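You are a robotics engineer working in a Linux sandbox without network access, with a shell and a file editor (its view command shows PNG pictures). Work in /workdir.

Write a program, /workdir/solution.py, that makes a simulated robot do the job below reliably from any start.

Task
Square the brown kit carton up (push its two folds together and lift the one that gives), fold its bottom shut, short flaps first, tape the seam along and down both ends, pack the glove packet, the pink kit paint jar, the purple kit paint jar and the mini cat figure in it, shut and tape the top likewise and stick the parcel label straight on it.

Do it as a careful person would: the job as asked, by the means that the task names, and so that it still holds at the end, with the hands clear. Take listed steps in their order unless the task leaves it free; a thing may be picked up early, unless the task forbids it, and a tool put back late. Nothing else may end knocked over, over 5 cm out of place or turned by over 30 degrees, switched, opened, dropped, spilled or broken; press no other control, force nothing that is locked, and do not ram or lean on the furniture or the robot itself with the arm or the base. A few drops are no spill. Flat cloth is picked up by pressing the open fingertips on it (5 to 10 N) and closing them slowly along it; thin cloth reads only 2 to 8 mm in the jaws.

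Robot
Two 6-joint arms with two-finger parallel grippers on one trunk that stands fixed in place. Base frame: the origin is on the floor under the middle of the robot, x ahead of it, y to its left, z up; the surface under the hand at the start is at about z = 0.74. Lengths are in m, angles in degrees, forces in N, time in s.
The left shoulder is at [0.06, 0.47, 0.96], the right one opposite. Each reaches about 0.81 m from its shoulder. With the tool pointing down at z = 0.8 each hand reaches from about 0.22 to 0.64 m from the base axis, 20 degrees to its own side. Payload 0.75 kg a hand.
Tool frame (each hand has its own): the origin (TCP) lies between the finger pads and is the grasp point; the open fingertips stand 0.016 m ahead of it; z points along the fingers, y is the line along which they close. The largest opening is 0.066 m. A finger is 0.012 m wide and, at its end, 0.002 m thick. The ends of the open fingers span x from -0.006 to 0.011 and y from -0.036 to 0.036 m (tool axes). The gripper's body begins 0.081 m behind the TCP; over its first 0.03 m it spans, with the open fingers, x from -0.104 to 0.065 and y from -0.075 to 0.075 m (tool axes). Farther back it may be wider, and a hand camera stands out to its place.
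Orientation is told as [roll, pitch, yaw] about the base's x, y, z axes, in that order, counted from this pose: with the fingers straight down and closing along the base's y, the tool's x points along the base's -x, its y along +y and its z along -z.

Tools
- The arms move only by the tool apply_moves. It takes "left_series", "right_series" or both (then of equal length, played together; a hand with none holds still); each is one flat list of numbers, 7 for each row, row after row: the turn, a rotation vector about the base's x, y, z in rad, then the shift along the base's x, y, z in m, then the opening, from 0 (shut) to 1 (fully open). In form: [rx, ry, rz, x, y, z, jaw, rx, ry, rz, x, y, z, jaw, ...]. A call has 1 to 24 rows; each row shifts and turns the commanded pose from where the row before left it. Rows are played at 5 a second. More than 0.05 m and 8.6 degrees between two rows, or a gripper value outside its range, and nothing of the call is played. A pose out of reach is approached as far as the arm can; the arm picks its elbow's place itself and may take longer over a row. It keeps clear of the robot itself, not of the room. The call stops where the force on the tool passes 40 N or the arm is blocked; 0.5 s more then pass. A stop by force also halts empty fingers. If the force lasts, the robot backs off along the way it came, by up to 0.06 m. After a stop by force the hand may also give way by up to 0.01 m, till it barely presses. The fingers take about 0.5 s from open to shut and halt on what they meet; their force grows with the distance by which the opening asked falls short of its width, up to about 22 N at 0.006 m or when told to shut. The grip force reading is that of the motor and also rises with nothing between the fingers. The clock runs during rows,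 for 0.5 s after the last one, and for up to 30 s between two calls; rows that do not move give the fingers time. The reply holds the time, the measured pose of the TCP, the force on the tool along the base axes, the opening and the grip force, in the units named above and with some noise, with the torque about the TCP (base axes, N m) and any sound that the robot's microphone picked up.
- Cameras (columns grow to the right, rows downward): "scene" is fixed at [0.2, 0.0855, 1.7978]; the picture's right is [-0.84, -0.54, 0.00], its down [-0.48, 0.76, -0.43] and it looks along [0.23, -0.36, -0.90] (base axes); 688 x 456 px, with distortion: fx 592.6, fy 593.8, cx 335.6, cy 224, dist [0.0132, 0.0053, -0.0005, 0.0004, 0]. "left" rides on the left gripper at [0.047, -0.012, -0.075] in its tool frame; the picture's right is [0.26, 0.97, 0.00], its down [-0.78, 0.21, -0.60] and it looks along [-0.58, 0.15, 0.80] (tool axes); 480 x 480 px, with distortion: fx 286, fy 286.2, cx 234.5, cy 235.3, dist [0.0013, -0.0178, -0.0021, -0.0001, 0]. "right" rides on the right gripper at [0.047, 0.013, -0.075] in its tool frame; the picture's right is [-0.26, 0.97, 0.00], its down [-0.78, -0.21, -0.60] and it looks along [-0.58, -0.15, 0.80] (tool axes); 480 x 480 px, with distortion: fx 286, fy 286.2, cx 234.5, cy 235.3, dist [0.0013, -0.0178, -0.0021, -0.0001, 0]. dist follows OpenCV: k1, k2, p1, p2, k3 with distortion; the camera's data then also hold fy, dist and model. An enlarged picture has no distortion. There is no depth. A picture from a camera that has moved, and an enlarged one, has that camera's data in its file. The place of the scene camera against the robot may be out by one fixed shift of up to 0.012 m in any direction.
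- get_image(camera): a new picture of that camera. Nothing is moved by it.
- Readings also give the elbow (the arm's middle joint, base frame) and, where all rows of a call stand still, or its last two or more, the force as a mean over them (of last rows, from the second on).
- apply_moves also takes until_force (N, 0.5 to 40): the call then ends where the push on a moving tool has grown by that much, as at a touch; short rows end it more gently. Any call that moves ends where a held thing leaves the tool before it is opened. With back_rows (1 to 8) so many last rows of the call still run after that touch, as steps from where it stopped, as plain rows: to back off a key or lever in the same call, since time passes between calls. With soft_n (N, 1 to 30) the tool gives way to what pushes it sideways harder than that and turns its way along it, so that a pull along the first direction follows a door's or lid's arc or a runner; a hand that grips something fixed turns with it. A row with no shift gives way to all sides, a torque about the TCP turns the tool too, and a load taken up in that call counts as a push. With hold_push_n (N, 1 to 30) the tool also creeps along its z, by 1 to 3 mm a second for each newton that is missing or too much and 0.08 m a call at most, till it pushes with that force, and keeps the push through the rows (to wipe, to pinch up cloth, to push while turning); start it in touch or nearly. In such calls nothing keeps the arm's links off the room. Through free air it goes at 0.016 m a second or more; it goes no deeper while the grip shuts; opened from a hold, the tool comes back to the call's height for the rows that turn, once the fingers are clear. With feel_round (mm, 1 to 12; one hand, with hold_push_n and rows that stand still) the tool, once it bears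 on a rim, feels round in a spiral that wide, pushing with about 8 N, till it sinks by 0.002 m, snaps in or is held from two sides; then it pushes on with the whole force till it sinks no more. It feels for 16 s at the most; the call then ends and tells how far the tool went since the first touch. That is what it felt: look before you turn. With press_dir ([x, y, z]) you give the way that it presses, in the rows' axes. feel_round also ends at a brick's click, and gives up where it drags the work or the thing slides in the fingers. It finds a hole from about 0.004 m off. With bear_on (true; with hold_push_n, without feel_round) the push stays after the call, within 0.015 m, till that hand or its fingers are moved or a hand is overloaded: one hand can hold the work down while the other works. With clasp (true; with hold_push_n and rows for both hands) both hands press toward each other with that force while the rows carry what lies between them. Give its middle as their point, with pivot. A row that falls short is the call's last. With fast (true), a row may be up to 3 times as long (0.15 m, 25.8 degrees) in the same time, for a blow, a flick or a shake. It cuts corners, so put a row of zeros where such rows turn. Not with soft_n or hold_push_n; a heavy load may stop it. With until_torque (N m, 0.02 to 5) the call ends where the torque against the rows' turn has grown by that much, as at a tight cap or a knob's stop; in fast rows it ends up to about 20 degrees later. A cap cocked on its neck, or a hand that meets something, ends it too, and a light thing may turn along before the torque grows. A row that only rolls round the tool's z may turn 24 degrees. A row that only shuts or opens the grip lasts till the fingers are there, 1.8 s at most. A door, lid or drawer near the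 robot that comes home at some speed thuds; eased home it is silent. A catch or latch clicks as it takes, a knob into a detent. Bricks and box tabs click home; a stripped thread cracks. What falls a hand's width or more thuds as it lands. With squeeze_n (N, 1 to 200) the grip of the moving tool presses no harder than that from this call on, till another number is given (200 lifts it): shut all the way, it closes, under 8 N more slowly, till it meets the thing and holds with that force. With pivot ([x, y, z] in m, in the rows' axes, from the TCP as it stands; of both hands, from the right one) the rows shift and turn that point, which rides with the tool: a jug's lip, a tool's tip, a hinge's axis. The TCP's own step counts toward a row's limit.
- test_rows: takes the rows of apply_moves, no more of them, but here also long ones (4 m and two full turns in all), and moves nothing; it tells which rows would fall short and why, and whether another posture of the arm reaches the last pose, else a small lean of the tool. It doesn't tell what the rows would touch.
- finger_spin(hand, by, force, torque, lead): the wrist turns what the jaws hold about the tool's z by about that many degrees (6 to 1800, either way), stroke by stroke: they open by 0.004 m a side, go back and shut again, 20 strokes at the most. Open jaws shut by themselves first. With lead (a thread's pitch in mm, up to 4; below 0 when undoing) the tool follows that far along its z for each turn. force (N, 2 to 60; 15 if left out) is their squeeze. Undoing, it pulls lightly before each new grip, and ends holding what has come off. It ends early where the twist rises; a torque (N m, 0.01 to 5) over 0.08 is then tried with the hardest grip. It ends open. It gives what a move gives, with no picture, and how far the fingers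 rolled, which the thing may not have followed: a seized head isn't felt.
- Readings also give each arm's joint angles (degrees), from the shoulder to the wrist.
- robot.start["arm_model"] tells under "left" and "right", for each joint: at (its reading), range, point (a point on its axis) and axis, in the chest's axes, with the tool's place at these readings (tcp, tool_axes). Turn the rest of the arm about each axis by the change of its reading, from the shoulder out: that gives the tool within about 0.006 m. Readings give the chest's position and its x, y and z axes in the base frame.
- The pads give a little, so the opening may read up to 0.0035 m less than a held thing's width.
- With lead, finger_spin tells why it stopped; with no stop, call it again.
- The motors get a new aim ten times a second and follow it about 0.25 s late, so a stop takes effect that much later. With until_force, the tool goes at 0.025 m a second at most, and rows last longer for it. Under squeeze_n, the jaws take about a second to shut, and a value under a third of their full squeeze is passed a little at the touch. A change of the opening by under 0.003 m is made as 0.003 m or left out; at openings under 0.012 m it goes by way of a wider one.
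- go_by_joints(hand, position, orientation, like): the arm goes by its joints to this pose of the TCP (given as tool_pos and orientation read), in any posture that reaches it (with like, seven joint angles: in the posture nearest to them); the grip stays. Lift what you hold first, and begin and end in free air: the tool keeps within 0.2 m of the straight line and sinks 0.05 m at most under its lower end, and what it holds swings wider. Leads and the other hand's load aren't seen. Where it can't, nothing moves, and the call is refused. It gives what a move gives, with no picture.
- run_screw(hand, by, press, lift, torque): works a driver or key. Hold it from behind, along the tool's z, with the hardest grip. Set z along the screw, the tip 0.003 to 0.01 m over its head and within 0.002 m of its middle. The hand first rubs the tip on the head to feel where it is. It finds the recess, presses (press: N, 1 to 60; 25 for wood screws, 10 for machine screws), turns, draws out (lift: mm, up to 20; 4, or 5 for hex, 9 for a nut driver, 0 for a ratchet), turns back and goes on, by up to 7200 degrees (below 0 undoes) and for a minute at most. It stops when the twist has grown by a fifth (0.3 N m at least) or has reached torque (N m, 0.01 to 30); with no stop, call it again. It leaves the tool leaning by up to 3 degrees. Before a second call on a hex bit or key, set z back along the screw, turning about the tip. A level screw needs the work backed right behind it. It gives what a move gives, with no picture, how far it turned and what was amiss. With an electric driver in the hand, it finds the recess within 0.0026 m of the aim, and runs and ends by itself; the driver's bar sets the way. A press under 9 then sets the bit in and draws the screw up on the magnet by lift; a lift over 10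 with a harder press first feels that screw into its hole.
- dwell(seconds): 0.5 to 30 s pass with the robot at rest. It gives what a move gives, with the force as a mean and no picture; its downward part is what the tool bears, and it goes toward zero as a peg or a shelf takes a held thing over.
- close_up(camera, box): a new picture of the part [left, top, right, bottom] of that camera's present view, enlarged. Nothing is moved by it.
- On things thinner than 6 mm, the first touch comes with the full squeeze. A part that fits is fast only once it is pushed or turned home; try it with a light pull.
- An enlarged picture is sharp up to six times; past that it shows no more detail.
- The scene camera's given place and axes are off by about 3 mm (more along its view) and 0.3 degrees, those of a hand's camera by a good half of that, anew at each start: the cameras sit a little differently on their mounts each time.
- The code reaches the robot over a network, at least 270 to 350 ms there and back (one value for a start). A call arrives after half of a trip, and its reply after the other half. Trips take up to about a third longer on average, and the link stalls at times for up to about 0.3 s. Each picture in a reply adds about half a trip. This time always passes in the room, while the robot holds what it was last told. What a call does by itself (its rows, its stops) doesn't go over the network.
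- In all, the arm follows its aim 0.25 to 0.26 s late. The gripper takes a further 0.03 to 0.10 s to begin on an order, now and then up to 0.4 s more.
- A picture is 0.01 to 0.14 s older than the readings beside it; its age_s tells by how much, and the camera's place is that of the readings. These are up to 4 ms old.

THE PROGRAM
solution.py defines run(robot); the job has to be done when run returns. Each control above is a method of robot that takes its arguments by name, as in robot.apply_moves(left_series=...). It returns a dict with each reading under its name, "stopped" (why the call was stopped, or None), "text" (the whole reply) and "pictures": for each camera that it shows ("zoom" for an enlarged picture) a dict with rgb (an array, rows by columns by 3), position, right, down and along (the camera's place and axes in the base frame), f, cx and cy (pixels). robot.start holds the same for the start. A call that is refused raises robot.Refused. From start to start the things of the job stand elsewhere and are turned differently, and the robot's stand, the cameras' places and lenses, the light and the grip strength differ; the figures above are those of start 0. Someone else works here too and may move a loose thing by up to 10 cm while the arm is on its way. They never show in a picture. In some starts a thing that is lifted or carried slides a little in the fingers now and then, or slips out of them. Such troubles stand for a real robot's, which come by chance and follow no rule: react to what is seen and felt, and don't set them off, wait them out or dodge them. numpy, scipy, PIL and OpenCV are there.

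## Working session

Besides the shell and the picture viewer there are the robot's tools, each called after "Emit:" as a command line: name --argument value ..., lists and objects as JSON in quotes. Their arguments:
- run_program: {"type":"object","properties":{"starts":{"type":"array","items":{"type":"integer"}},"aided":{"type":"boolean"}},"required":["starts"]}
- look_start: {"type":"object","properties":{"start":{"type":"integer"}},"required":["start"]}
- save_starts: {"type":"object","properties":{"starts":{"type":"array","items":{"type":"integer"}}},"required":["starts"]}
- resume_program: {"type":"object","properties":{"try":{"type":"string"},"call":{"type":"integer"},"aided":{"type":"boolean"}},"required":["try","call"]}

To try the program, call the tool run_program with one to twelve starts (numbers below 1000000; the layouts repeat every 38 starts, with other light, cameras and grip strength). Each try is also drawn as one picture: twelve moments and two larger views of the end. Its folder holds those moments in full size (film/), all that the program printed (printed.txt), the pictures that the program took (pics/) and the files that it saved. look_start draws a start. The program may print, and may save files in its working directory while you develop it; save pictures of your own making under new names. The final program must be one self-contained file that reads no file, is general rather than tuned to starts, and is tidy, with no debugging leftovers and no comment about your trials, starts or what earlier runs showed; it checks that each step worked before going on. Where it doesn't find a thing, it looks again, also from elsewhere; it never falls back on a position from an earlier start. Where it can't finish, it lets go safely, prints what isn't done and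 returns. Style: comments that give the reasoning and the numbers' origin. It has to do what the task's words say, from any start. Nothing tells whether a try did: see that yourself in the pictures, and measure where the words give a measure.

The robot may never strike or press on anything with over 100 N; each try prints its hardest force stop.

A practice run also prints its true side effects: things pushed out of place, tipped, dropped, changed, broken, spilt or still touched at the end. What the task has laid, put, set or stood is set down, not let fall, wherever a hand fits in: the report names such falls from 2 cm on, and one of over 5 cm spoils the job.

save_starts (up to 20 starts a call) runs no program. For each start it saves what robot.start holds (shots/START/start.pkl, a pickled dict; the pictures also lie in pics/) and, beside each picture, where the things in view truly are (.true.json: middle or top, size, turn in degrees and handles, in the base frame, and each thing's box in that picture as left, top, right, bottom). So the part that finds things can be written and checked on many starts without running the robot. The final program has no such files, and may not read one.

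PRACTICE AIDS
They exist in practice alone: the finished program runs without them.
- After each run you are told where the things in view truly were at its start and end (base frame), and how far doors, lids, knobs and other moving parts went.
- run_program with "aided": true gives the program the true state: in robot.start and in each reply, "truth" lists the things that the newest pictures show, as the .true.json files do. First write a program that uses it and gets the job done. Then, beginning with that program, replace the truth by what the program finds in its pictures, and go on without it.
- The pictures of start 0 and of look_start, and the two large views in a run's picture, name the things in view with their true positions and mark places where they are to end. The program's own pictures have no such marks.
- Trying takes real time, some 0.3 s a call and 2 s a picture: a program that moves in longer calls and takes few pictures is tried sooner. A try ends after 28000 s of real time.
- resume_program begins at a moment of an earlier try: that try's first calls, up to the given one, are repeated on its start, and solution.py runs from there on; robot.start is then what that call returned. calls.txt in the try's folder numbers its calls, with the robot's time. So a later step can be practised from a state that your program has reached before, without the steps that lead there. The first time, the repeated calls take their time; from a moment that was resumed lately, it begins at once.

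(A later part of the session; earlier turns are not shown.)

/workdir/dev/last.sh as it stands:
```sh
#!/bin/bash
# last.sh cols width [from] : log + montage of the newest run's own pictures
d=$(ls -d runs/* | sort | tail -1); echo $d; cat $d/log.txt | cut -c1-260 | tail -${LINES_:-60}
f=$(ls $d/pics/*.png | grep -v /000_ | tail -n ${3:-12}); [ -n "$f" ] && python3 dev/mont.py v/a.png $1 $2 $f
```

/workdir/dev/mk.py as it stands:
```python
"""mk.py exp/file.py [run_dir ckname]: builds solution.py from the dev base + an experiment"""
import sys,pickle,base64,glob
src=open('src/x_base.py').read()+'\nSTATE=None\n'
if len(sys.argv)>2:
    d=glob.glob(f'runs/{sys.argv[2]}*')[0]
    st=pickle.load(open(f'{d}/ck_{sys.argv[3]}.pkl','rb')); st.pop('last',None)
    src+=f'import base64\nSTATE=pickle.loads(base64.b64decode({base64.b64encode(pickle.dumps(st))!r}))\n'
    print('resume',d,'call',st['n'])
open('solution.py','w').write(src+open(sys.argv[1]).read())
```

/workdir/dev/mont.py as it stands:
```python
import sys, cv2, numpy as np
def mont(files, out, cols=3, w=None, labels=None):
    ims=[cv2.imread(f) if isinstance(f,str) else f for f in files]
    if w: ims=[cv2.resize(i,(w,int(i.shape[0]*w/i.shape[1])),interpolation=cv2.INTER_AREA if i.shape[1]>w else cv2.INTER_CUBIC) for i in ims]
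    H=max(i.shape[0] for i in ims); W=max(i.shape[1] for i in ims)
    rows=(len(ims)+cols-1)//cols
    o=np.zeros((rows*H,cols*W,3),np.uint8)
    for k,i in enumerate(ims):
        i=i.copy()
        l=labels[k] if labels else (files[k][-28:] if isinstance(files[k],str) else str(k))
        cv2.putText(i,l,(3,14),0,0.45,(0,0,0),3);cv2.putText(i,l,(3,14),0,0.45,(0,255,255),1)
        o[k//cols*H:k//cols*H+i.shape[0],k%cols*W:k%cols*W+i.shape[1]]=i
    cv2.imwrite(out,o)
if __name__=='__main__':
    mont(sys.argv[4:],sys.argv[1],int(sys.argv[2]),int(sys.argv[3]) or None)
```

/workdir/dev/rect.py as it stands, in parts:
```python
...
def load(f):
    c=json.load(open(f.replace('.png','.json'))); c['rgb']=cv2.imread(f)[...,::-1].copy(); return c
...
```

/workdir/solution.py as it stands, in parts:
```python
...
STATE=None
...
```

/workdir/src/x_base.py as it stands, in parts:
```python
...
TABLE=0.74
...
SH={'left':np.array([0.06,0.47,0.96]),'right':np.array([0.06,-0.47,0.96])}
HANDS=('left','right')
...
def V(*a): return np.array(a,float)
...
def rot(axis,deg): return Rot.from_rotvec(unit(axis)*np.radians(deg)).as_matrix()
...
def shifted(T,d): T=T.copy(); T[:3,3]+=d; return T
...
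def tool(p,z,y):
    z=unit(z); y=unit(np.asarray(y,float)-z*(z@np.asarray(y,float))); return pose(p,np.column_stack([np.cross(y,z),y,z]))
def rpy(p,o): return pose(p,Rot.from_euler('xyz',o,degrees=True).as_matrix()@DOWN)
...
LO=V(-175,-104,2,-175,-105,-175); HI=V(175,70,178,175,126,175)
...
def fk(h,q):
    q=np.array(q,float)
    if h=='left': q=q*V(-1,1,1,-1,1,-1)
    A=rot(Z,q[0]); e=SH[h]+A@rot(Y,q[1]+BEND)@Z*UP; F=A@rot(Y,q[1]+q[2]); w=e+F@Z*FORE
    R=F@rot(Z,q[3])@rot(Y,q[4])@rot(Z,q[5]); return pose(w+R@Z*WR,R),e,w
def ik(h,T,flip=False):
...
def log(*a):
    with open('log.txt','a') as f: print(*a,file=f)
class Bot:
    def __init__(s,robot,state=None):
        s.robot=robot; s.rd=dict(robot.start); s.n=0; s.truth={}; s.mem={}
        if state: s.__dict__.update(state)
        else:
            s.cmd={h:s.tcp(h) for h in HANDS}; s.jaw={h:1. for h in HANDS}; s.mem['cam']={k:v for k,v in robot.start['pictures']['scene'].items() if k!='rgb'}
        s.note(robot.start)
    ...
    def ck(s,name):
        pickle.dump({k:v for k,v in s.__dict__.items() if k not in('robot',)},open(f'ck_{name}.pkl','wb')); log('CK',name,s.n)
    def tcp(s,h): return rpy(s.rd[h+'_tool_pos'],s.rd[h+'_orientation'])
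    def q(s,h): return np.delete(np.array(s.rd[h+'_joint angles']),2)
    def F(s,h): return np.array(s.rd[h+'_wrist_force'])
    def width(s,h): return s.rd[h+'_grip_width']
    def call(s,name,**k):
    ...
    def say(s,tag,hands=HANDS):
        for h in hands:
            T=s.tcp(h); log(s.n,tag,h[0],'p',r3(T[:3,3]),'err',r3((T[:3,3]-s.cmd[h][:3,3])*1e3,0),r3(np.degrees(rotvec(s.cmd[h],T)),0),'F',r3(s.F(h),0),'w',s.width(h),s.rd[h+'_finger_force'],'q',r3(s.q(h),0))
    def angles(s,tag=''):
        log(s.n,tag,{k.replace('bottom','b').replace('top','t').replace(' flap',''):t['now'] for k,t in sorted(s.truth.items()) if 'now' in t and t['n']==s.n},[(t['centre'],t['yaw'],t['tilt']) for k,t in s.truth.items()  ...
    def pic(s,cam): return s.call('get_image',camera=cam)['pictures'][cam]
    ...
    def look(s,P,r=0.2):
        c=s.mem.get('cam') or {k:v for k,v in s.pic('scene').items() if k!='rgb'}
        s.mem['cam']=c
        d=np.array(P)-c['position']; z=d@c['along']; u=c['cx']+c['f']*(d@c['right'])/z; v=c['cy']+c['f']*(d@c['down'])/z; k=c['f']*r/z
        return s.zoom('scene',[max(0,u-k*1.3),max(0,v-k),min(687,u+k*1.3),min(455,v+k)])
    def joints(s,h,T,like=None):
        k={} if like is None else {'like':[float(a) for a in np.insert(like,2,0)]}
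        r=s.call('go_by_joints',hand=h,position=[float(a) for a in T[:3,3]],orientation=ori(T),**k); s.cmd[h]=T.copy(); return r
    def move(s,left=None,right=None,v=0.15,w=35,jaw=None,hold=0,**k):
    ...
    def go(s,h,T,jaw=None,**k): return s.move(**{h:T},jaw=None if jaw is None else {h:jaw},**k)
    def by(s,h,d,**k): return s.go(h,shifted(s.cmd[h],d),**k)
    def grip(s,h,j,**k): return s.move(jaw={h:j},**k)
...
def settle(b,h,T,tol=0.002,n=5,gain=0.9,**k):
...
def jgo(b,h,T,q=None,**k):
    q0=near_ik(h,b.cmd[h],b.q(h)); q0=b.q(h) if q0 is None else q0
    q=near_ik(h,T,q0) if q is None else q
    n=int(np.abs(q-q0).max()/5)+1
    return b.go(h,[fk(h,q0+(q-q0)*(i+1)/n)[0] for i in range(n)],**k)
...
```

View /workdir/v/a.png

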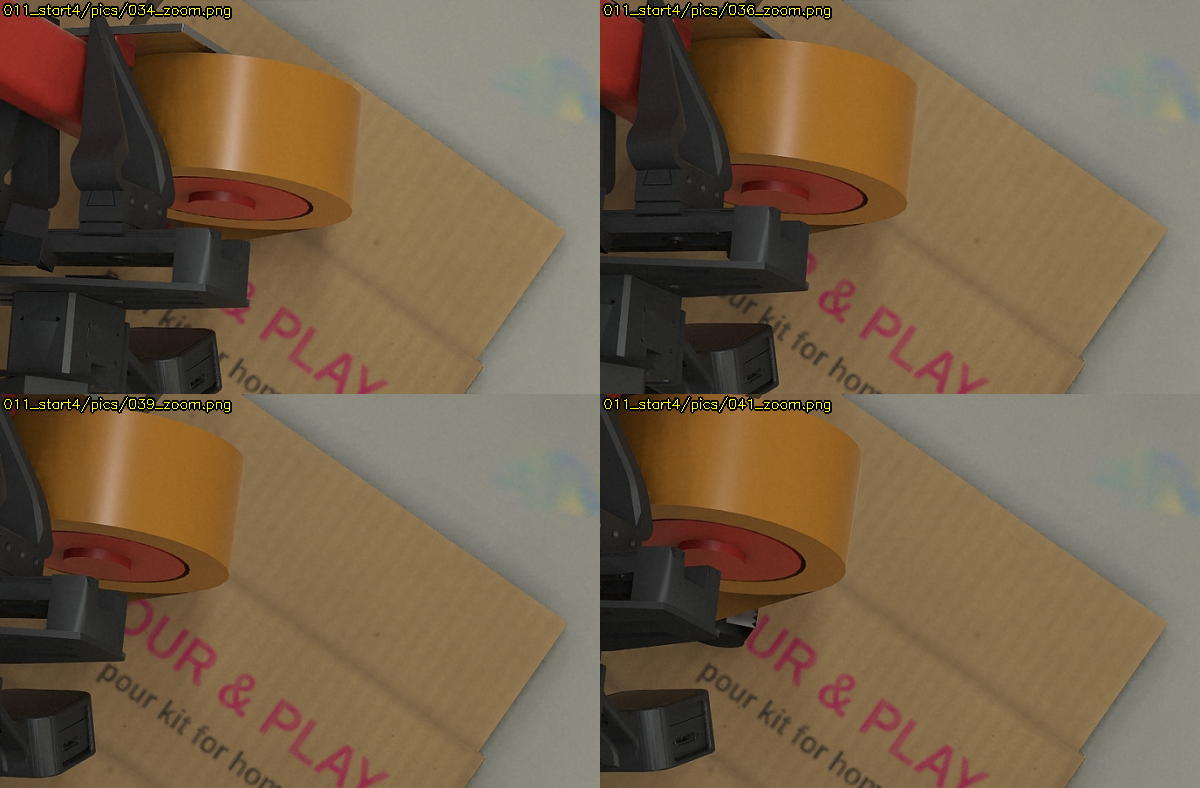

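View /workdir/runs/011_start4/film.png

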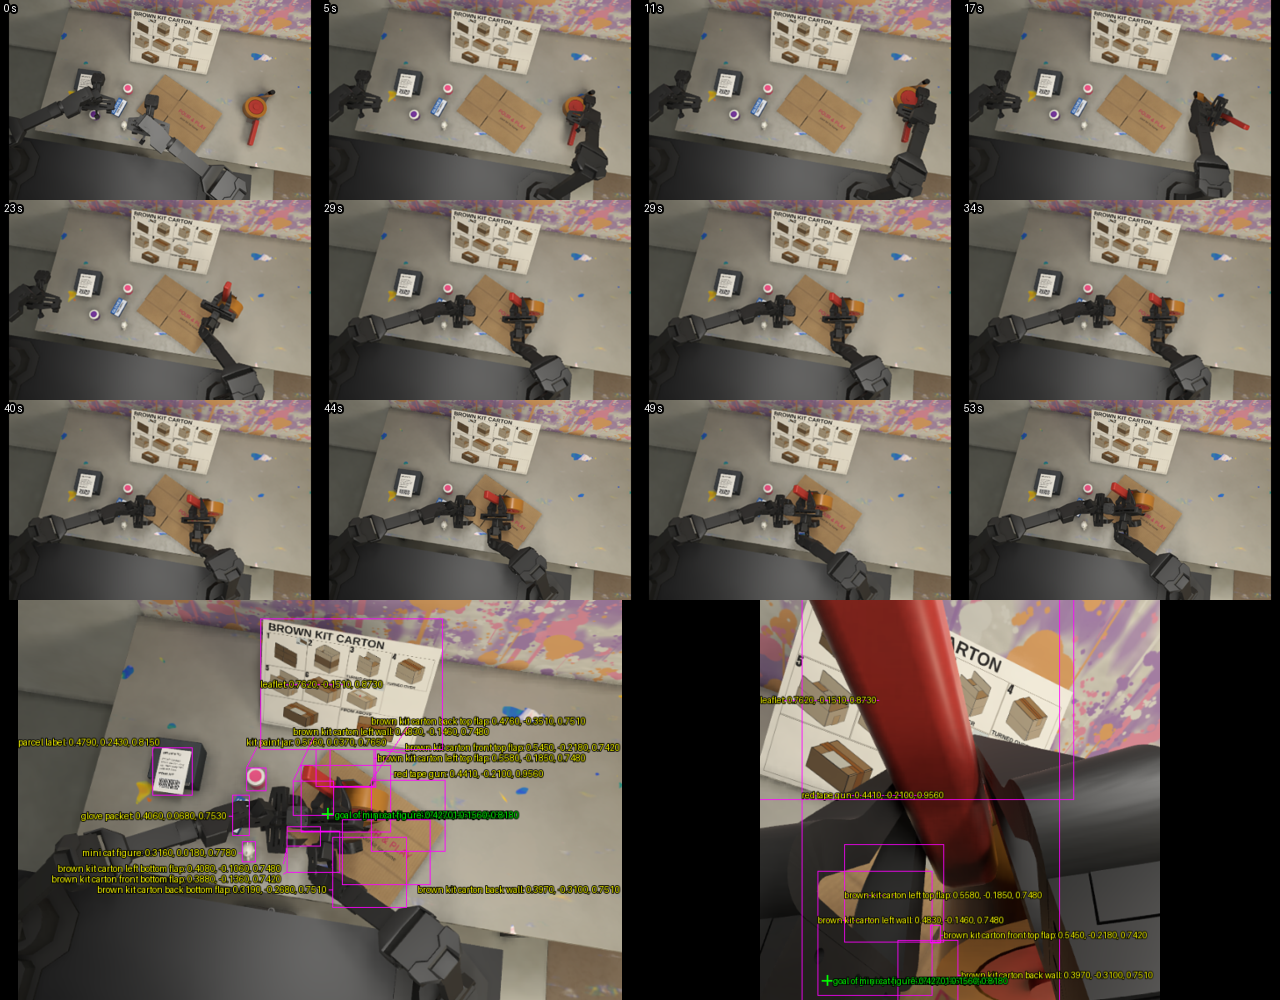

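```bash
cd /workdir
cat > exp/e6.py <<'E'
def run(robot):
    b=Bot(robot,STATE)
    yaw=-90; e=rot(Z,yaw)@X; t=np.cross(Z,e); O=V(0.474,-0.105,TABLE)-0.11*e
    def P(a,z,c=0): return O+a*e+z*Z+c*t
    def hand(tip,sg,tilt):
        z=-Z*np.cos(np.radians(tilt))+sg*e*np.sin(np.radians(tilt)); T=tool(tip,z,sg*t)
        return shifted(T,-T[:3,:3]@V(0.008,0,0.016))
    L=hand(P(-0.03,0.01),1,35); R=hand(P(0.40,0.01),-1,17)
    for h,T in (('left',L),('right',R)):
        log(ik(h,T)); b.joints(h,shifted(T,[0,0,0.1])); settle(b,h,T)
        b.by(h,[0,0,-0.04],until_force=6,v=0.02); b.say('touch',[h])
    b.look(P(0.18,0),0.2); b.angles()
    b.move(left=shifted(b.cmd['left'],e*0.03),right=shifted(b.cmd['right'],-e*0.035),v=0.03); b.say('push'); b.angles()
    b.move(right=shifted(b.cmd['right'],-e*0.01),v=0.03); b.say('push'); b.angles()
    b.pic('right'); b.pic('left'); b.ck('pushed')
    R0=b.cmd['right']
    for a in (8,16,25,35,45,60,75,90):
        r=np.radians(a); b.go('right',shifted(R0,0.15*(e*(np.cos(r)-1)+Z*np.sin(r))),v=0.05); b.say(f'a{a}'); b.angles()
        if a in (25,60,90): b.look(P(0.18,0.05),0.2); b.ck(f'a{a}')
E
python3 dev/mk.py exp/e6.py
```

```text
(no output)
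```

Emit:
run_program --starts '[35]' --aided true

```text
start 35: the program ran to its end; ended at 38 s after 28 calls; force stops 0; side effects: kit carton left is still touched; picture: runs/012_start35/film.png
truly, at the start (base frame, m): brown kit carton middle [0.474, -0.105, 0.742], turned -90.0 degrees; glove packet middle [0.44, 0.348, 0.753], turned 91.0 degrees; brown kit carton inside top [0.429, -0.105, 0.818], turned -90.0 degrees; kit paint jar middle [0.566, 0.042, 0.765], turned 7.0 degrees; kit paint jar middle [0.497, 0.235, 0.765], turned 35.0 degrees; mini cat figure middle [0.352, 0.304, 0.778], turned -99.0 degrees; parcel label middle [0.594, 0.195, 0.815], turned -90.0 degrees; brown kit carton left bottom flap middle [0.389, -0.07, 0.748], turned to 0.0 degrees (shut 90.0, open 0.0); brown kit carton front bottom flap middle [0.385, -0.105, 0.742], turned to 0.0 degrees (shut 90.0, open 0.0); label feeder middle [0.62, 0.195, 0.777], turned -90.0 degrees; brown kit carton back bottom flap middle [0.385, -0.255, 0.751], turned to 0.0 degrees (shut 90.0, open 0.0); brown kit carton left wall middle [0.474, -0.07, 0.748], turned to 2.0 degrees (shut 90.0, open 0.0); brown kit carton back wall middle [0.474, -0.255, 0.751], turned to 178.0 degrees (shut 90.0, open 0.0); brown kit carton left top flap middle [0.559, -0.07, 0.748], turned to 0.0 degrees (shut 90.0, open 0.0)
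truly, at the end (base frame, m): brown kit carton middle [0.474, -0.084, 0.742], turned -97.0 degrees; glove packet middle [0.44, 0.348, 0.753], turned 91.0 degrees; brown kit carton inside top [0.429, -0.078, 0.818], turned -97.0 degrees; kit paint jar middle [0.566, 0.042, 0.765], turned 7.0 degrees; kit paint jar middle [0.497, 0.235, 0.765], turned 35.0 degrees; mini cat figure middle [0.352, 0.304, 0.778], turned -99.0 degrees; parcel label middle [0.594, 0.195, 0.815], turned -90.0 degrees; brown kit carton left wall middle [0.478, -0.049, 0.748], turned to 2.0 degrees (shut 90.0, open 0.0); brown kit carton left bottom flap middle [0.394, -0.038, 0.748], turned to 0.0 degrees (shut 90.0, open 0.0); brown kit carton left top flap middle [0.562, -0.06, 0.748], turned to 0.0 degrees (shut 90.0, open 0.0); brown kit carton front bottom flap middle [0.385, -0.073, 0.742], turned to 0.0 degrees (shut 90.0, open 0.0); brown kit carton front top flap middle [0.562, -0.095, 0.742], turned to 0.0 degrees (shut 90.0, open 0.0); brown kit carton back wall middle [0.455, -0.233, 0.751], turned to 178.0 degrees (shut 90.0, open 0.0); brown kit carton back top flap middle [0.543, -0.244, 0.751], turned to 0.0 degrees (shut 90.0, open 0.0); brown kit carton right top flap middle [0.535, -0.278, 0.744], turned to -0.0 degrees (shut 90.0, open 0.0); brown kit carton back bottom flap middle [0.367, -0.221, 0.751], turned to 0.0 degrees (shut 90.0, open 0.0)
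truly, parts that move: brown kit carton left bottom flap turns from 90 (shut) to 0 (open) degrees: 0 at the start, 0 to 0 on the way, 0 at the end; brown kit carton front bottom flap turns from 90 (shut) to 0 (open) degrees: 0 at the start, 0 to 0 on the way, 0 at the end; brown kit carton back bottom flap turns from 90 (shut) to 0 (open) degrees: 0 at the start, 0 to 0 on the way, 0 at the end; brown kit carton left wall turns from 90 (shut) to 0 (open) degrees: 2 at the start, 2 to 2 on the way, 2 at the end; brown kit carton back wall turns from 90 (shut) to 0 (open) degrees: 178 at the start, 178 to 178 on the way, 178 at the end; brown kit carton left top flap turns from 90 (shut) to 0 (open) degrees: 0 at the start, 0 to 0 on the way, 0 at the end; brown kit carton front top flap turns from 90 (shut) to 0 (open) degrees: 0 at the start, 0 to 0 on the way, 0 at the end; brown kit carton back top flap turns from 90 (shut) to 0 (open) degrees: 0 at the start, 0 to 0 on the way, 0 at the end
```

```bash
cd /workdir; dev/last.sh 3 480
```

```text
runs/012_start35
[ 37.4988966   51.73618883  72.12376553  43.13520691  41.72499644
 -81.83649119]
4 apply_moves !! stopped in row 3 (left hand): the force on the tool changed by as much as was asked; the commanded pose now lies on the row's line, as far along as the tool got []
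4 touch l p [0.474, 0.037, 0.767] err [0.0, 0.0, 0.0] [0.0, 0.0, 0.0] F [-3.0, 3.0, 5.0] w 0.0651 0.1 q [38.0, 52.0, 72.0, 43.0, 42.0, -82.0]
[   2.69646567   32.59483877  105.00266347   24.70840345   44.32110439
 -105.40158515]
12 apply_moves !! stopped in row 7 (right hand): the force on the tool changed by as much as was asked; the commanded pose now lies on the row's line, as far along as the tool got []
12 touch r p [0.475, -0.393, 0.756] err [0.0, 0.0, 0.0] [0.0, 0.0, 0.0] F [-3.0, 0.0, 3.0] w 0.0658 0.1 q [3.0, 34.0, 104.0, 25.0, 43.0, -106.0]
13  {'back b': 0.0, 'back t': 0.0, 'back wall': 178.0, 'front b': 0.0, 'front t': 0.0, 'left b': 0.0, 'left t': 0.0, 'left wall': 2.0} [([0.474, -0.105, 0.742], -90.0, 0)]
14 push l p [0.478, 0.009, 0.776] err [4.0, 2.0, 8.0] [-0.0, -1.0, 0.0] F [-11.0, 9.0, 4.0] w 0.0659 0.1 q [40.0, 54.0, 65.0, 40.0, 43.0, -76.0]
14 push r p [0.472, -0.361, 0.756] err [-3.0, -4.0, 1.0] [-0.0, 0.0, 0.0] F [-4.0, -2.0, 1.0] w 0.0659 0.0 q [7.0, 35.0, 104.0, 25.0, 43.0, -102.0]
14  {'back b': 0.0, 'back t': 0.0, 'back wall': 178.0, 'front b': 0.0, 'front t': 0.0, 'left b': 0.0, 'left t': 0.0, 'left wall': 2.0} [([0.476, -0.094, 0.742], -94.0, 0)]
15 push l p [0.478, 0.008, 0.776] err [4.0, 1.0, 8.0] [-0.0, -1.0, 0.0] F [-10.0, 9.0, 5.0] w 0.0659 0.0 q [40.0, 55.0, 65.0, 40.0, 43.0, -76.0]
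15 push r p [0.474, -0.354, 0.758] err [-1.0, -6.0, 2.0] [-1.0, -0.0, 0.0] F [-6.0, -4.0, 2.0] w 0.0659 0.1 q [8.0, 35.0, 104.0, 25.0, 42.0, -101.0]
15  {'back b': 0.0, 'back t': 0.0, 'back wall': 178.0, 'front b': 0.0, 'front t': 0.0, 'left b': 0.0, 'left t': 0.0, 'left wall': 2.0} [([0.474, -0.087, 0.742], -97.0, 0)]
CK pushed 17
18 a8 l p [0.478, 0.008, 0.776] err [4.0, 1.0, 8.0] [-0.0, -1.0, 0.0] F [-8.0, 7.0, 3.0] w 0.0659 0.0 q [40.0, 55.0, 64.0, 40.0, 43.0, -76.0]
18 a8 r p [0.47, -0.349, 0.764] err [-6.0, -3.0, -13.0] [-1.0, 2.0, 0.0] F [1.0, -0.0, -5.0] w 0.0659 0.1 q [9.0, 34.0, 103.0, 24.0, 44.0, -98.0]
18  {'back t': 0.0, 'back wall': 178.0, 'front b': 0.0, 'front t': 0.0, 'left b': 0.0, 'left t': 0.0, 'left wall': 2.0, 'right t': -0.0, 'right wall': 2.0} [([0.474, -0.083, 0.742], -97.0, 0)]
19 a16 l p [0.478, 0.008, 0.776] err [4.0, 1.0, 9.0] [-0.0, -1.0, 0.0] F [-5.0, 6.0, 3.0] w 0.0659 0.0 q [40.0, 55.0, 64.0, 40.0, 43.0, -76.0]
19 a16 r p [0.47, -0.345, 0.784] err [-5.0, -3.0, -13.0] [-1.0, 2.0, 0.0] F [-0.0, -0.0, -5.0] w 0.0659 0.1 q [9.0, 31.0, 103.0, 23.0, 47.0, -96.0]
19  {'back t': 0.0, 'back wall': 178.0, 'front b': 0.0, 'front t': 0.0, 'left b': 0.0, 'left t': 0.0, 'left wall': 2.0, 'right t': -0.0, 'right wall': 2.0} [([0.474, -0.083, 0.742], -97.0, 0)]
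20 a25 l p [0.478, 0.008, 0.776] err [4.0, 0.0, 9.0] [-0.0, -1.0, 0.0] F [-6.0, 6.0, 4.0] w 0.0659 0.1 q [40.0, 55.0, 64.0, 40.0, 43.0, -76.0]
20 a25 r p [0.471, -0.336, 0.806] err [-4.0, -2.0, -14.0] [-1.0, 2.0, 0.0] F [0.0, 0.0, -5.0] w 0.0659 0.1 q [10.0, 29.0, 102.0, 22.0, 50.0, -93.0]
20  {'back t': 0.0, 'back wall': 178.0, 'front b': 0.0, 'front t': 0.0, 'left b': 0.0, 'left t': 0.0, 'left wall': 2.0, 'right t': -0.0, 'right wall': 2.0} [([0.474, -0.083, 0.742], -97.0, 0)]
CK a25 21
22 a35 l p [0.478, 0.007, 0.776] err [4.0, 0.0, 9.0] [-0.0, -1.0, 0.0] F [-4.0, 4.0, 4.0] w 0.0659 0.0 q [40.0, 55.0, 64.0, 40.0, 43.0, -76.0]
22 a35 r p [0.471, -0.324, 0.828] err [-4.0, -3.0, -14.0] [-1.0, 2.0, 0.0] F [-0.0, -0.0, -5.0] w 0.0659 0.0 q [12.0, 27.0, 101.0, 21.0, 53.0, -90.0]
22  {'back t': 0.0, 'back wall': 178.0, 'front b': 0.0, 'front t': 0.0, 'left b': 0.0, 'left t': 0.0, 'left wall': 2.0, 'right t': -0.0, 'right wall': 2.0} [([0.474, -0.084, 0.742], -97.0, 0)]
23 a45 l p [0.478, 0.007, 0.776] err [4.0, 0.0, 8.0] [-0.0, -1.0, 0.0] F [-4.0, 4.0, 4.0] w 0.0659 0.1 q [40.0, 55.0, 64.0, 40.0, 43.0, -76.0]
23 a45 r p [0.473, -0.307, 0.848] err [-2.0, -3.0, -14.0] [-1.0, 2.0, 0.0] F [0.0, 0.0, -6.0] w 0.0659 0.1 q [14.0, 26.0, 98.0, 20.0, 56.0, -86.0]
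23  {'back t': 0.0, 'back wall': 178.0, 'front b': 0.0, 'front t': 0.0, 'left b': 0.0, 'left t': 0.0, 'left wall': 2.0, 'right t': -0.0, 'right wall': 2.0} [([0.474, -0.084, 0.742], -97.0, 0)]
24 a60 l p [0.478, 0.007, 0.776] err [4.0, 0.0, 8.0] [-0.0, -1.0, 0.0] F [-4.0, 5.0, 4.0] w 0.0659 0.0 q [40.0, 55.0, 64.0, 40.0, 43.0, -76.0]
24 a60 r p [0.474, -0.275, 0.871] err [-1.0, -2.0, -15.0] [-1.0, 2.0, 0.0] F [0.0, -1.0, -4.0] w 0.0659 0.0 q [18.0, 25.0, 94.0, 18.0, 59.0, -80.0]
24  {'back t': 0.0, 'back wall': 178.0, 'front b': 0.0, 'front t': 0.0, 'left b': 0.0, 'left t': 0.0, 'left wall': 2.0, 'right t': -0.0, 'right wall': 2.0} [([0.474, -0.084, 0.742], -97.0, 0)]
CK a60 25
26 a75 l p [0.478, 0.007, 0.776] err [4.0, -0.0, 8.0] [-0.0, -1.0, 0.0] F [-3.0, 4.0, 4.0] w 0.0659 0.1 q [40.0, 55.0, 64.0, 40.0, 43.0, -76.0]
26 a75 r p [0.476, -0.24, 0.893] err [1.0, -3.0, -8.0] [-1.0, 1.0, 0.0] F [-3.0, -2.0, -3.0] w 0.0659 0.1 q [23.0, 25.0, 89.0, 17.0, 61.0, -75.0]
26  {'back t': 0.0, 'back wall': 178.0, 'front b': 0.0, 'front t': 0.0, 'left b': 0.0, 'left t': 0.0, 'left wall': 2.0, 'right t': -0.0, 'right wall': 2.0} [([0.474, -0.084, 0.742], -97.0, 0)]
27 a90 l p [0.478, 0.007, 0.776] err [4.0, -0.0, 8.0] [-0.0, -1.0, 0.0] F [-3.0, 4.0, 5.0] w 0.0659 0.2 q [40.0, 55.0, 64.0, 40.0, 43.0, -76.0]
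27 a90 r p [0.478, -0.2, 0.908] err [3.0, -2.0, 2.0] [-0.0, -0.0, 0.0] F [-9.0, -4.0, -2.0] w 0.0659 0.1 q [27.0, 26.0, 84.0, 16.0, 63.0, -70.0]
27  {'back t': 0.0, 'back wall': 178.0, 'front b': 0.0, 'front t': 0.0, 'left b': 0.0, 'left t': 0.0, 'left wall': 2.0, 'right t': -0.0, 'right wall': 2.0} [([0.474, -0.084, 0.742], -97.0, 0)]
CK a90 28
```

View /workdir/v/a.png

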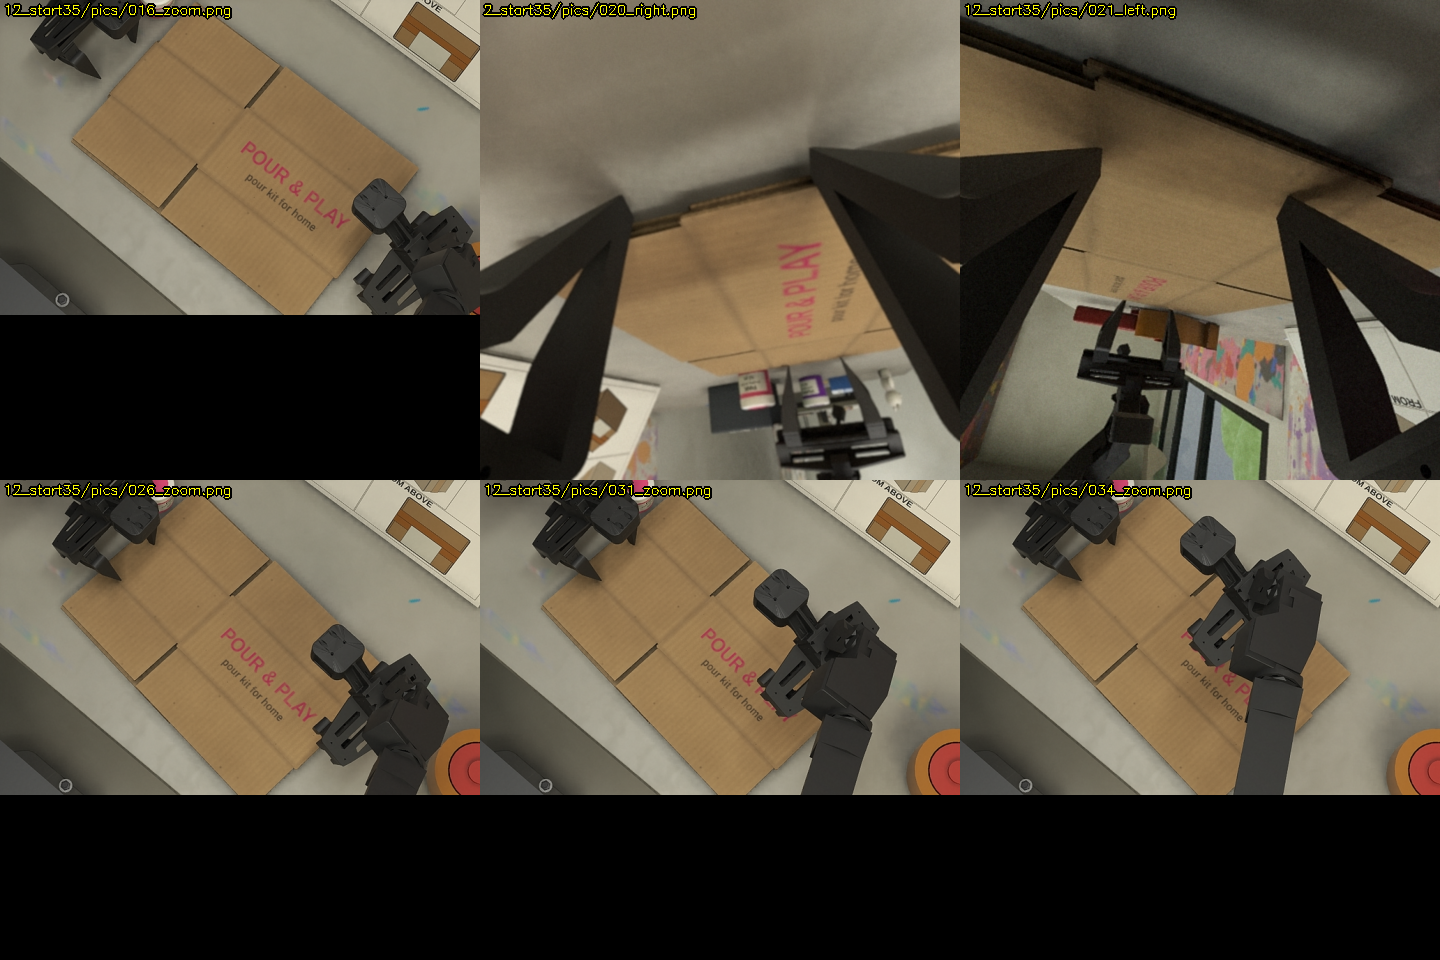

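```bash
cd /workdir; cat > exp/e7.py <<'E'
def run(robot):
    b=Bot(robot,STATE); rng=np.random.default_rng(1); D=[]
    park={'left':rpy([0.2,0.55,1.1],[0,0,0]),'right':rpy([0.2,-0.55,1.1],[0,0,0])}
    items=[t for t in robot.start['truth'] if t['name'] in('glove packet','kit paint jar')]
    for h in HANDS: b.joints(h,park[h])
    used=[]
    for h in ('right','left'):
        sg=1 if h=='right' else -1
        t=min([t for t in items if t not in used],key=lambda t:np.linalg.norm(V(*t['centre'])-SH[h])); used.append(t)
        yaw=(t['yaw']+90)%180-90 if 'glove' in t['name'] else 30*sg
        T=rpy(V(*t['centre'])+[0,0,0.008],[0,0,yaw]); idx=[u['centre'] for u in robot.start['truth']].index(t['centre'])
        b.joints(h,shifted(T,[0,0,0.12])); b.mem['off']={}; settle(b,h,shifted(T,[0,0,0.06])); settle(b,h,T); b.grip(h,0); b.say('grip',[h]); b.by(h,[0,0,0.2])
        log(h,t['name'],idx)
        q=b.q(h)
        for i in range(110):
            while True:
                big=i%3==0
                qn=V(rng.uniform(-25,65),rng.uniform(-25,60),rng.uniform(35,145),rng.uniform(-130,130),rng.uniform(20,105),rng.uniform(-150,150)) if big else q+rng.normal(size=6)*rng.choice([0.5,2,5])
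                ok=(qn>LO+5).all() and (qn<HI-5).all() and 15<qn[4]<110
                for s in np.linspace(0.1,1,10):
                    T,e,w=fk(h,q+(qn-q)*s); p=T[:3,3]
                    ok=ok and 0.93<p[2]<1.2 and w[2]>0.97 and 0.25<p[0]<0.58 and -0.75<p[1]*sg<0.1 and T[2,2]<0.3
                if ok: break
            try: r=jgo(b,h,fk(h,qn)[0],q=qn,v=0.2,w=40)
            except robot.Refused as ex: log('refused',ex); break
            D.append(dict(h=h,qc=qn,cmd=b.cmd[h],rd={k:v for k,v in r.items() if k.startswith(h)},truth=r['truth'][idx] if idx<len(r['truth']) else None,stopped=r['stopped'],text=r['text']))
            q=qn
        jgo(b,h,park[h])
    pickle.dump(D,open('id.pkl','wb'))
E
python3 dev/mk.py exp/e7.py
```

```text
(no output)
```

Emit:
run_program --starts '[30,31,32]' --aided true

```text
start 30: the program crashed; ended at 5 s after 2 calls; force stops 0; side effects: none; picture: runs/013_start30/film.png
truly, at the start (base frame, m): brown kit carton middle [0.443, -0.301, 0.742], turned -104.0 degrees; glove packet middle [0.321, 0.128, 0.753], turned -11.0 degrees; brown kit carton inside top [0.4, -0.29, 0.818], turned -104.0 degrees; kit paint jar middle [0.33, -0.113, 0.765], turned -42.0 degrees; kit paint jar middle [0.531, 0.176, 0.765], turned -106.0 degrees; mini cat figure middle [0.515, -0.133, 0.778], turned -91.0 degrees; parcel label middle [0.474, 0.006, 0.815], turned -58.0 degrees; label feeder middle [0.496, 0.02, 0.777], turned -58.0 degrees; brown kit carton back wall middle [0.405, -0.446, 0.751], turned to 178.0 degrees (shut 90.0, open 0.0); brown kit carton left wall middle [0.452, -0.267, 0.748], turned to 2.0 degrees (shut 90.0, open 0.0); brown kit carton back bottom flap middle [0.319, -0.424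, 0.751], turned to 0.0 degrees (shut 90.0, open 0.0); brown kit carton front bottom flap middle [0.357, -0.278, 0.742], turned to 0.0 degrees (shut 90.0, open 0.0); brown kit carton left bottom flap middle [0.369, -0.245, 0.748], turned to 0.0 degrees (shut 90.0, open 0.0); brown kit carton back top flap middle [0.491, -0.468, 0.751], turned to 0.0 degrees (shut 90.0, open 0.0); brown kit carton front top flap middle [0.529, -0.323, 0.742], turned to 0.0 degrees (shut 90.0, open 0.0); brown kit carton left top flap middle [0.534, -0.288, 0.748], turned to 0.0 degrees (shut 90.0, open 0.0)
truly, at the end (base frame, m): brown kit carton middle [0.443, -0.301, 0.742], turned -104.0 degrees; glove packet middle [0.321, 0.128, 0.753], turned -11.0 degrees; brown kit carton inside top [0.4, -0.29, 0.818], turned -104.0 degrees; kit paint jar middle [0.33, -0.113, 0.765], turned -42.0 degrees; kit paint jar middle [0.531, 0.176, 0.765], turned -106.0 degrees; mini cat figure middle [0.515, -0.133, 0.778], turned -91.0 degrees; parcel label middle [0.474, 0.006, 0.815], turned -58.0 degrees; brown kit carton back bottom flap middle [0.319, -0.424, 0.751], turned to 0.0 degrees (shut 90.0, open 0.0); brown kit carton back wall middle [0.405, -0.446, 0.751], turned to 178.0 degrees (shut 90.0, open 0.0)
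truly, parts that move: brown kit carton back wall turns from 90 (shut) to 0 (open) degrees: 178 at the start, 178 to 178 on the way, 178 at the end; brown kit carton left wall turns from 90 (shut) to 0 (open) degrees: 2 at the start, 2 to 2 on the way, 2 at the end; brown kit carton back bottom flap turns from 90 (shut) to 0 (open) degrees: 0 at the start, 0 to 0 on the way, 0 at the end; brown kit carton front bottom flap turns from 90 (shut) to 0 (open) degrees: 0 at the start, 0 to 0 on the way, 0 at the end; brown kit carton left bottom flap turns from 90 (shut) to 0 (open) degrees: 0 at the start, 0 to 0 on the way, 0 at the end; brown kit carton back top flap turns from 90 (shut) to 0 (open) degrees: 0 at the start, 0 to 0 on the way, 0 at the end; brown kit carton front top flap turns from 90 (shut) to 0 (open) degrees: 0 at the start, 0 to 0 on the way, 0 at the end; brown kit carton left top flap turns from 90 (shut) to 0 (open) degrees: 0 at the start, 0 to 0 on the way, 0 at the end
Traceback (most recent call last):
  File "solution.py", line 158, in run
    T=rpy(V(*t['centre'])+[0,0,0.008],[0,0,yaw]); idx=[u['centre'] for u in robot.start['truth']].index(t['centre'])
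                                                       ~^^^^^^^^^^
KeyError: 'centre'

start 31: the program crashed; ended at 5 s after 2 calls; force stops 0; side effects: none; picture: runs/013_start31/film.png
truly, at the start (base frame, m): brown kit carton middle [0.386, -0.28, 0.742], turned -61.0 degrees; glove packet middle [0.331, -0.059, 0.753], turned -159.0 degrees; brown kit carton inside top [0.347, -0.301, 0.818], turned -61.0 degrees; kit paint jar middle [0.467, 0.012, 0.765], turned 171.0 degrees; kit paint jar middle [0.323, 0.225, 0.765], turned -114.0 degrees; mini cat figure middle [0.49, -0.06, 0.778], turned -172.0 degrees; parcel label middle [0.427, 0.132, 0.815], turned -81.0 degrees; brown kit carton left bottom flap middle [0.295, -0.289, 0.748], turned to 0.0 degrees (shut 90.0, open 0.0); brown kit carton front bottom flap middle [0.308, -0.322, 0.742], turned to 0.0 degrees (shut 90.0, open 0.0); brown kit carton left wall middle [0.369, -0.249, 0.748], turned to 2.0 degrees (shut 90.0, open 0.0); brown kit carton back bottom flap middle [0.379, -0.454, 0.751], turned to 0.0 degrees (shut 90.0, open 0.0); brown kit carton left top flap middle [0.444, -0.208, 0.748], turned to 0.0 degrees (shut 90.0, open 0.0); brown kit carton back wall middle [0.458, -0.411, 0.751], turned to 178.0 degrees (shut 90.0, open 0.0); brown kit carton front top flap middle [0.464, -0.237, 0.742], turned to 0.0 degrees (shut 90.0, open 0.0); brown kit carton back top flap middle [0.536, -0.369, 0.751], turned to 0.0 degrees (shut 90.0, open 0.0); label feeder middle [0.453, 0.136, 0.777], turned -81.0 degrees
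truly, at the end (base frame, m): brown kit carton middle [0.386, -0.28, 0.742], turned -61.0 degrees; glove packet middle [0.331, -0.059, 0.753], turned -159.0 degrees; brown kit carton inside top [0.347, -0.301, 0.818], turned -61.0 degrees; kit paint jar middle [0.467, 0.012, 0.765], turned 171.0 degrees; kit paint jar middle [0.323, 0.225, 0.765], turned -114.0 degrees; mini cat figure middle [0.49, -0.06, 0.778], turned -172.0 degrees; parcel label middle [0.427, 0.132, 0.815], turned -81.0 degrees; brown kit carton back bottom flap middle [0.379, -0.454, 0.751], turned to 0.0 degrees (shut 90.0, open 0.0); brown kit carton front bottom flap middle [0.308, -0.322, 0.742], turned to 0.0 degrees (shut 90.0, open 0.0); brown kit carton left bottom flap middle [0.295, -0.289, 0.748], turned to 0.0 degrees (shut 90.0, open 0.0)
truly, parts that move: brown kit carton left bottom flap turns from 90 (shut) to 0 (open) degrees: 0 at the start, 0 to 0 on the way, 0 at the end; brown kit carton front bottom flap turns from 90 (shut) to 0 (open) degrees: 0 at the start, 0 to 0 on the way, 0 at the end; brown kit carton left wall turns from 90 (shut) to 0 (open) degrees: 2 at the start, 2 to 2 on the way, 2 at the end; brown kit carton back bottom flap turns from 90 (shut) to 0 (open) degrees: 0 at the start, 0 to 0 on the way, 0 at the end; brown kit carton left top flap turns from 90 (shut) to 0 (open) degrees: 0 at the start, 0 to 0 on the way, 0 at the end; brown kit carton back wall turns from 90 (shut) to 0 (open) degrees: 178 at the start, 178 to 178 on the way, 178 at the end; brown kit carton front top flap turns from 90 (shut) to 0 (open) degrees: 0 at the start, 0 to 0 on the way, 0 at the end; brown kit carton back top flap turns from 90 (shut) to 0 (open) degrees: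 0 at the start, 0 to 0 on the way, 0 at the end
Traceback (most recent call last):
  File "solution.py", line 158, in run
    T=rpy(V(*t['centre'])+[0,0,0.008],[0,0,yaw]); idx=[u['centre'] for u in robot.start['truth']].index(t['centre'])
                                                       ~^^^^^^^^^^
KeyError: 'centre'

start 32: the program crashed; ended at 5 s after 2 calls; force stops 0; side effects: none; picture: runs/013_start32/film.png
truly, at the start (base frame, m): glove packet middle [0.381, -0.085, 0.753], turned -146.0 degrees; brown kit carton inside top [0.488, -0.31, 0.818], turned -72.0 degrees; kit paint jar middle [0.557, -0.031, 0.765], turned -141.0 degrees; kit paint jar middle [0.373, 0.179, 0.765], turned -76.0 degrees; mini cat figure middle [0.537, -0.126, 0.778], turned 79.0 degrees; parcel label middle [0.545, 0.103, 0.815], turned -104.0 degrees; label feeder middle [0.571, 0.097, 0.777], turned -104.0 degrees; brown kit carton front bottom flap middle [0.446, -0.324, 0.742], turned to 0.0 degrees (shut 90.0, open 0.0); brown kit carton left bottom flap middle [0.439, -0.29, 0.748], turned to 0.0 degrees (shut 90.0, open 0.0); brown kit carton back bottom flap middle [0.494, -0.467, 0.751], turned to 0.0 degrees (shut 90.0, open 0.0); brown kit carton right bottom flap middle [0.508, -0.499, 0.744], turned to -0.0 degrees (shut 90.0, open 0.0); brown kit carton left wall middle [0.52, -0.263, 0.748], turned to 2.0 degrees (shut 90.0, open 0.0); brown kit carton back wall middle [0.578, -0.439, 0.751], turned to 178.0 degrees (shut 90.0, open 0.0); brown kit carton right wall middle [0.589, -0.472, 0.744], turned to 2.0 degrees (shut 90.0, open 0.0); brown kit carton left top flap middle [0.6, -0.236, 0.748], turned to 0.0 degrees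 (shut 90.0, open 0.0); brown kit carton front top flap middle [0.615, -0.268, 0.742], turned to 0.0 degrees (shut 90.0, open 0.0)
truly, at the end (base frame, m): glove packet middle [0.381, -0.085, 0.753], turned -146.0 degrees; brown kit carton inside top [0.488, -0.31, 0.818], turned -72.0 degrees; kit paint jar middle [0.557, -0.031, 0.765], turned -141.0 degrees; kit paint jar middle [0.373, 0.179, 0.765], turned -76.0 degrees; mini cat figure middle [0.537, -0.126, 0.778], turned 79.0 degrees; parcel label middle [0.545, 0.103, 0.815], turned -104.0 degrees; red tape gun middle [0.441, -0.682, 0.769], turned -13.0 degrees
truly, parts that move: brown kit carton front bottom flap turns from 90 (shut) to 0 (open) degrees: 0 at the start, 0 to 0 on the way, 0 at the end; brown kit carton left bottom flap turns from 90 (shut) to 0 (open) degrees: 0 at the start, 0 to 0 on the way, 0 at the end; brown kit carton back bottom flap turns from 90 (shut) to 0 (open) degrees: 0 at the start, 0 to 0 on the way, 0 at the end; brown kit carton right bottom flap turns from 90 (shut) to 0 (open) degrees: -0 at the start, -0 to -0 on the way, -0 at the end; brown kit carton left wall turns from 90 (shut) to 0 (open) degrees: 2 at the start, 2 to 2 on the way, 2 at the end; brown kit carton back wall turns from 90 (shut) to 0 (open) degrees: 178 at the start, 178 to 178 on the way, 178 at the end; brown kit carton right wall turns from 90 (shut) to 0 (open) degrees: 2 at the start, 2 to 2 on the way, 2 at the end; brown kit carton left top flap turns from 90 (shut) to 0 (open) degrees: 0 at the start, 0 to 0 on the way, 0 at the end
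Traceback (most recent call last):
  File "solution.py", line 158, in run
    T=rpy(V(*t['centre'])+[0,0,0.008],[0,0,yaw]); idx=[u['centre'] for u in robot.start['truth']].index(t['centre'])
                                                       ~^^^^^^^^^^
KeyError: 'centre'
```

```bash
cd /workdir; for d in $(ls -d runs/* | tail -3); do echo $d; cut -c1-200 $d/log.txt | head -12; done
```

```text
runs/013_start30
runs/013_start31
runs/013_start32cut: runs/013_start30/log.txt: No such file or directory
cut: runs/013_start31/log.txt: No such file or directory
cut: runs/013_start32/log.txt: No such file or directory
```

```bash
cd /workdir; cat > dev/dry.py <<'E'
"""dry.py start: runs solution.py against a kinematic stand-in (no physics) to catch code errors and unreachable poses"""
import sys,os,pickle,json,numpy as np
from scipy.spatial.transform import Rotation as Rot
K={}; exec(open('/workdir/src/x_base.py').read(),K)
s=int(sys.argv[1]); st=pickle.load(open(f'/workdir/shots/{s}/start.pkl','rb'))
T={}
for c in ('scene','left','right'):
    for t in json.load(open(f'/workdir/shots/{s}/pics/000_{c}.true.json'))['things']: T[t['name']+str(t.get('centre'))]=t
st['truth']=list(T.values())
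G={}; exec(compile(open('/workdir/solution.py').read(),'solution.py','exec'),G)
class Robot:
    class Refused(Exception): pass
    def __init__(s):
        s.start=st; s.rd=dict(st); s.n=0; s.bad=0
        if G.get('STATE'): s.rd.update(G['STATE']['rd'])
        s.cmd={h:K['rpy'](s.rd[h+'_tool_pos'],s.rd[h+'_orientation']) for h in ('left','right')}
        if G.get('STATE'): s.cmd={h:T.copy() for h,T in G['STATE']['cmd'].items()}
    def put(s,h,T,jump=False):
        q0=np.delete(s.rd[h+'_joint angles'],2); q=K['near_ik'](h,T,q0); s.cmd[h]=T
        if q is None or (not jump and np.abs(q-q0).max()>40) or abs(q[4])<10:
            s.bad+=1
            if s.bad<12: print('call',s.n,h,'BAD',K['r3'](T[:3,3]),'from',K['r3'](q0,0),'to',None if K['ik'](h,T) is None else K['r3'](K['ik'](h,T) if q is None else q,0))
        if q is not None: s.rd[h+'_joint angles']=list(np.insert(q,2,0))
        s.rd[h+'_tool_pos']=list(T[:3,3]); s.rd[h+'_orientation']=K['ori'](T)
    def reply(s): s.n+=1; return dict(s.rd,text='',stopped=None,pictures=dict(st['pictures'],zoom=st['pictures']['scene']),truth=st['truth'])
    def apply_moves(s,left_series=None,right_series=None,**k):
        for h,r in (('left',left_series),('right',right_series)):
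            for row in np.reshape(r or [],(-1,7)):
                assert np.linalg.norm(row[:3])<=np.radians(8.6) and np.linalg.norm(row[3:6])<=0.05
                s.put(h,K['pose'](s.cmd[h][:3,3]+row[3:6],Rot.from_rotvec(row[:3]).as_matrix()@s.cmd[h][:3,:3])); s.rd[h+'_grip_width']=row[6]*0.066
        return s.reply()
    def go_by_joints(s,hand,position,orientation,like=None):
        if like: s.rd[hand+'_joint angles']=like
        s.put(hand,K['rpy'](position,orientation),True); return s.reply()
    def __getattr__(s,n): return lambda **k:s.reply()
os.makedirs('/tmp/dry',exist_ok=True); os.chdir('/tmp/dry'); open('log.txt','w').close()
r=Robot(); G['run'](r); print('dry ok',r.n,'calls',r.bad,'bad')
E
sed -i "s/idx=\[u\['centre'\] for u/idx=[u.get('centre') for u/" exp/e7.py; python3 dev/mk.py exp/e7.py; python3 dev/dry.py 30; python3 dev/dry.py 32
```

```text
dry ok 275 calls 0 bad
dry ok 275 calls 0 bad
```

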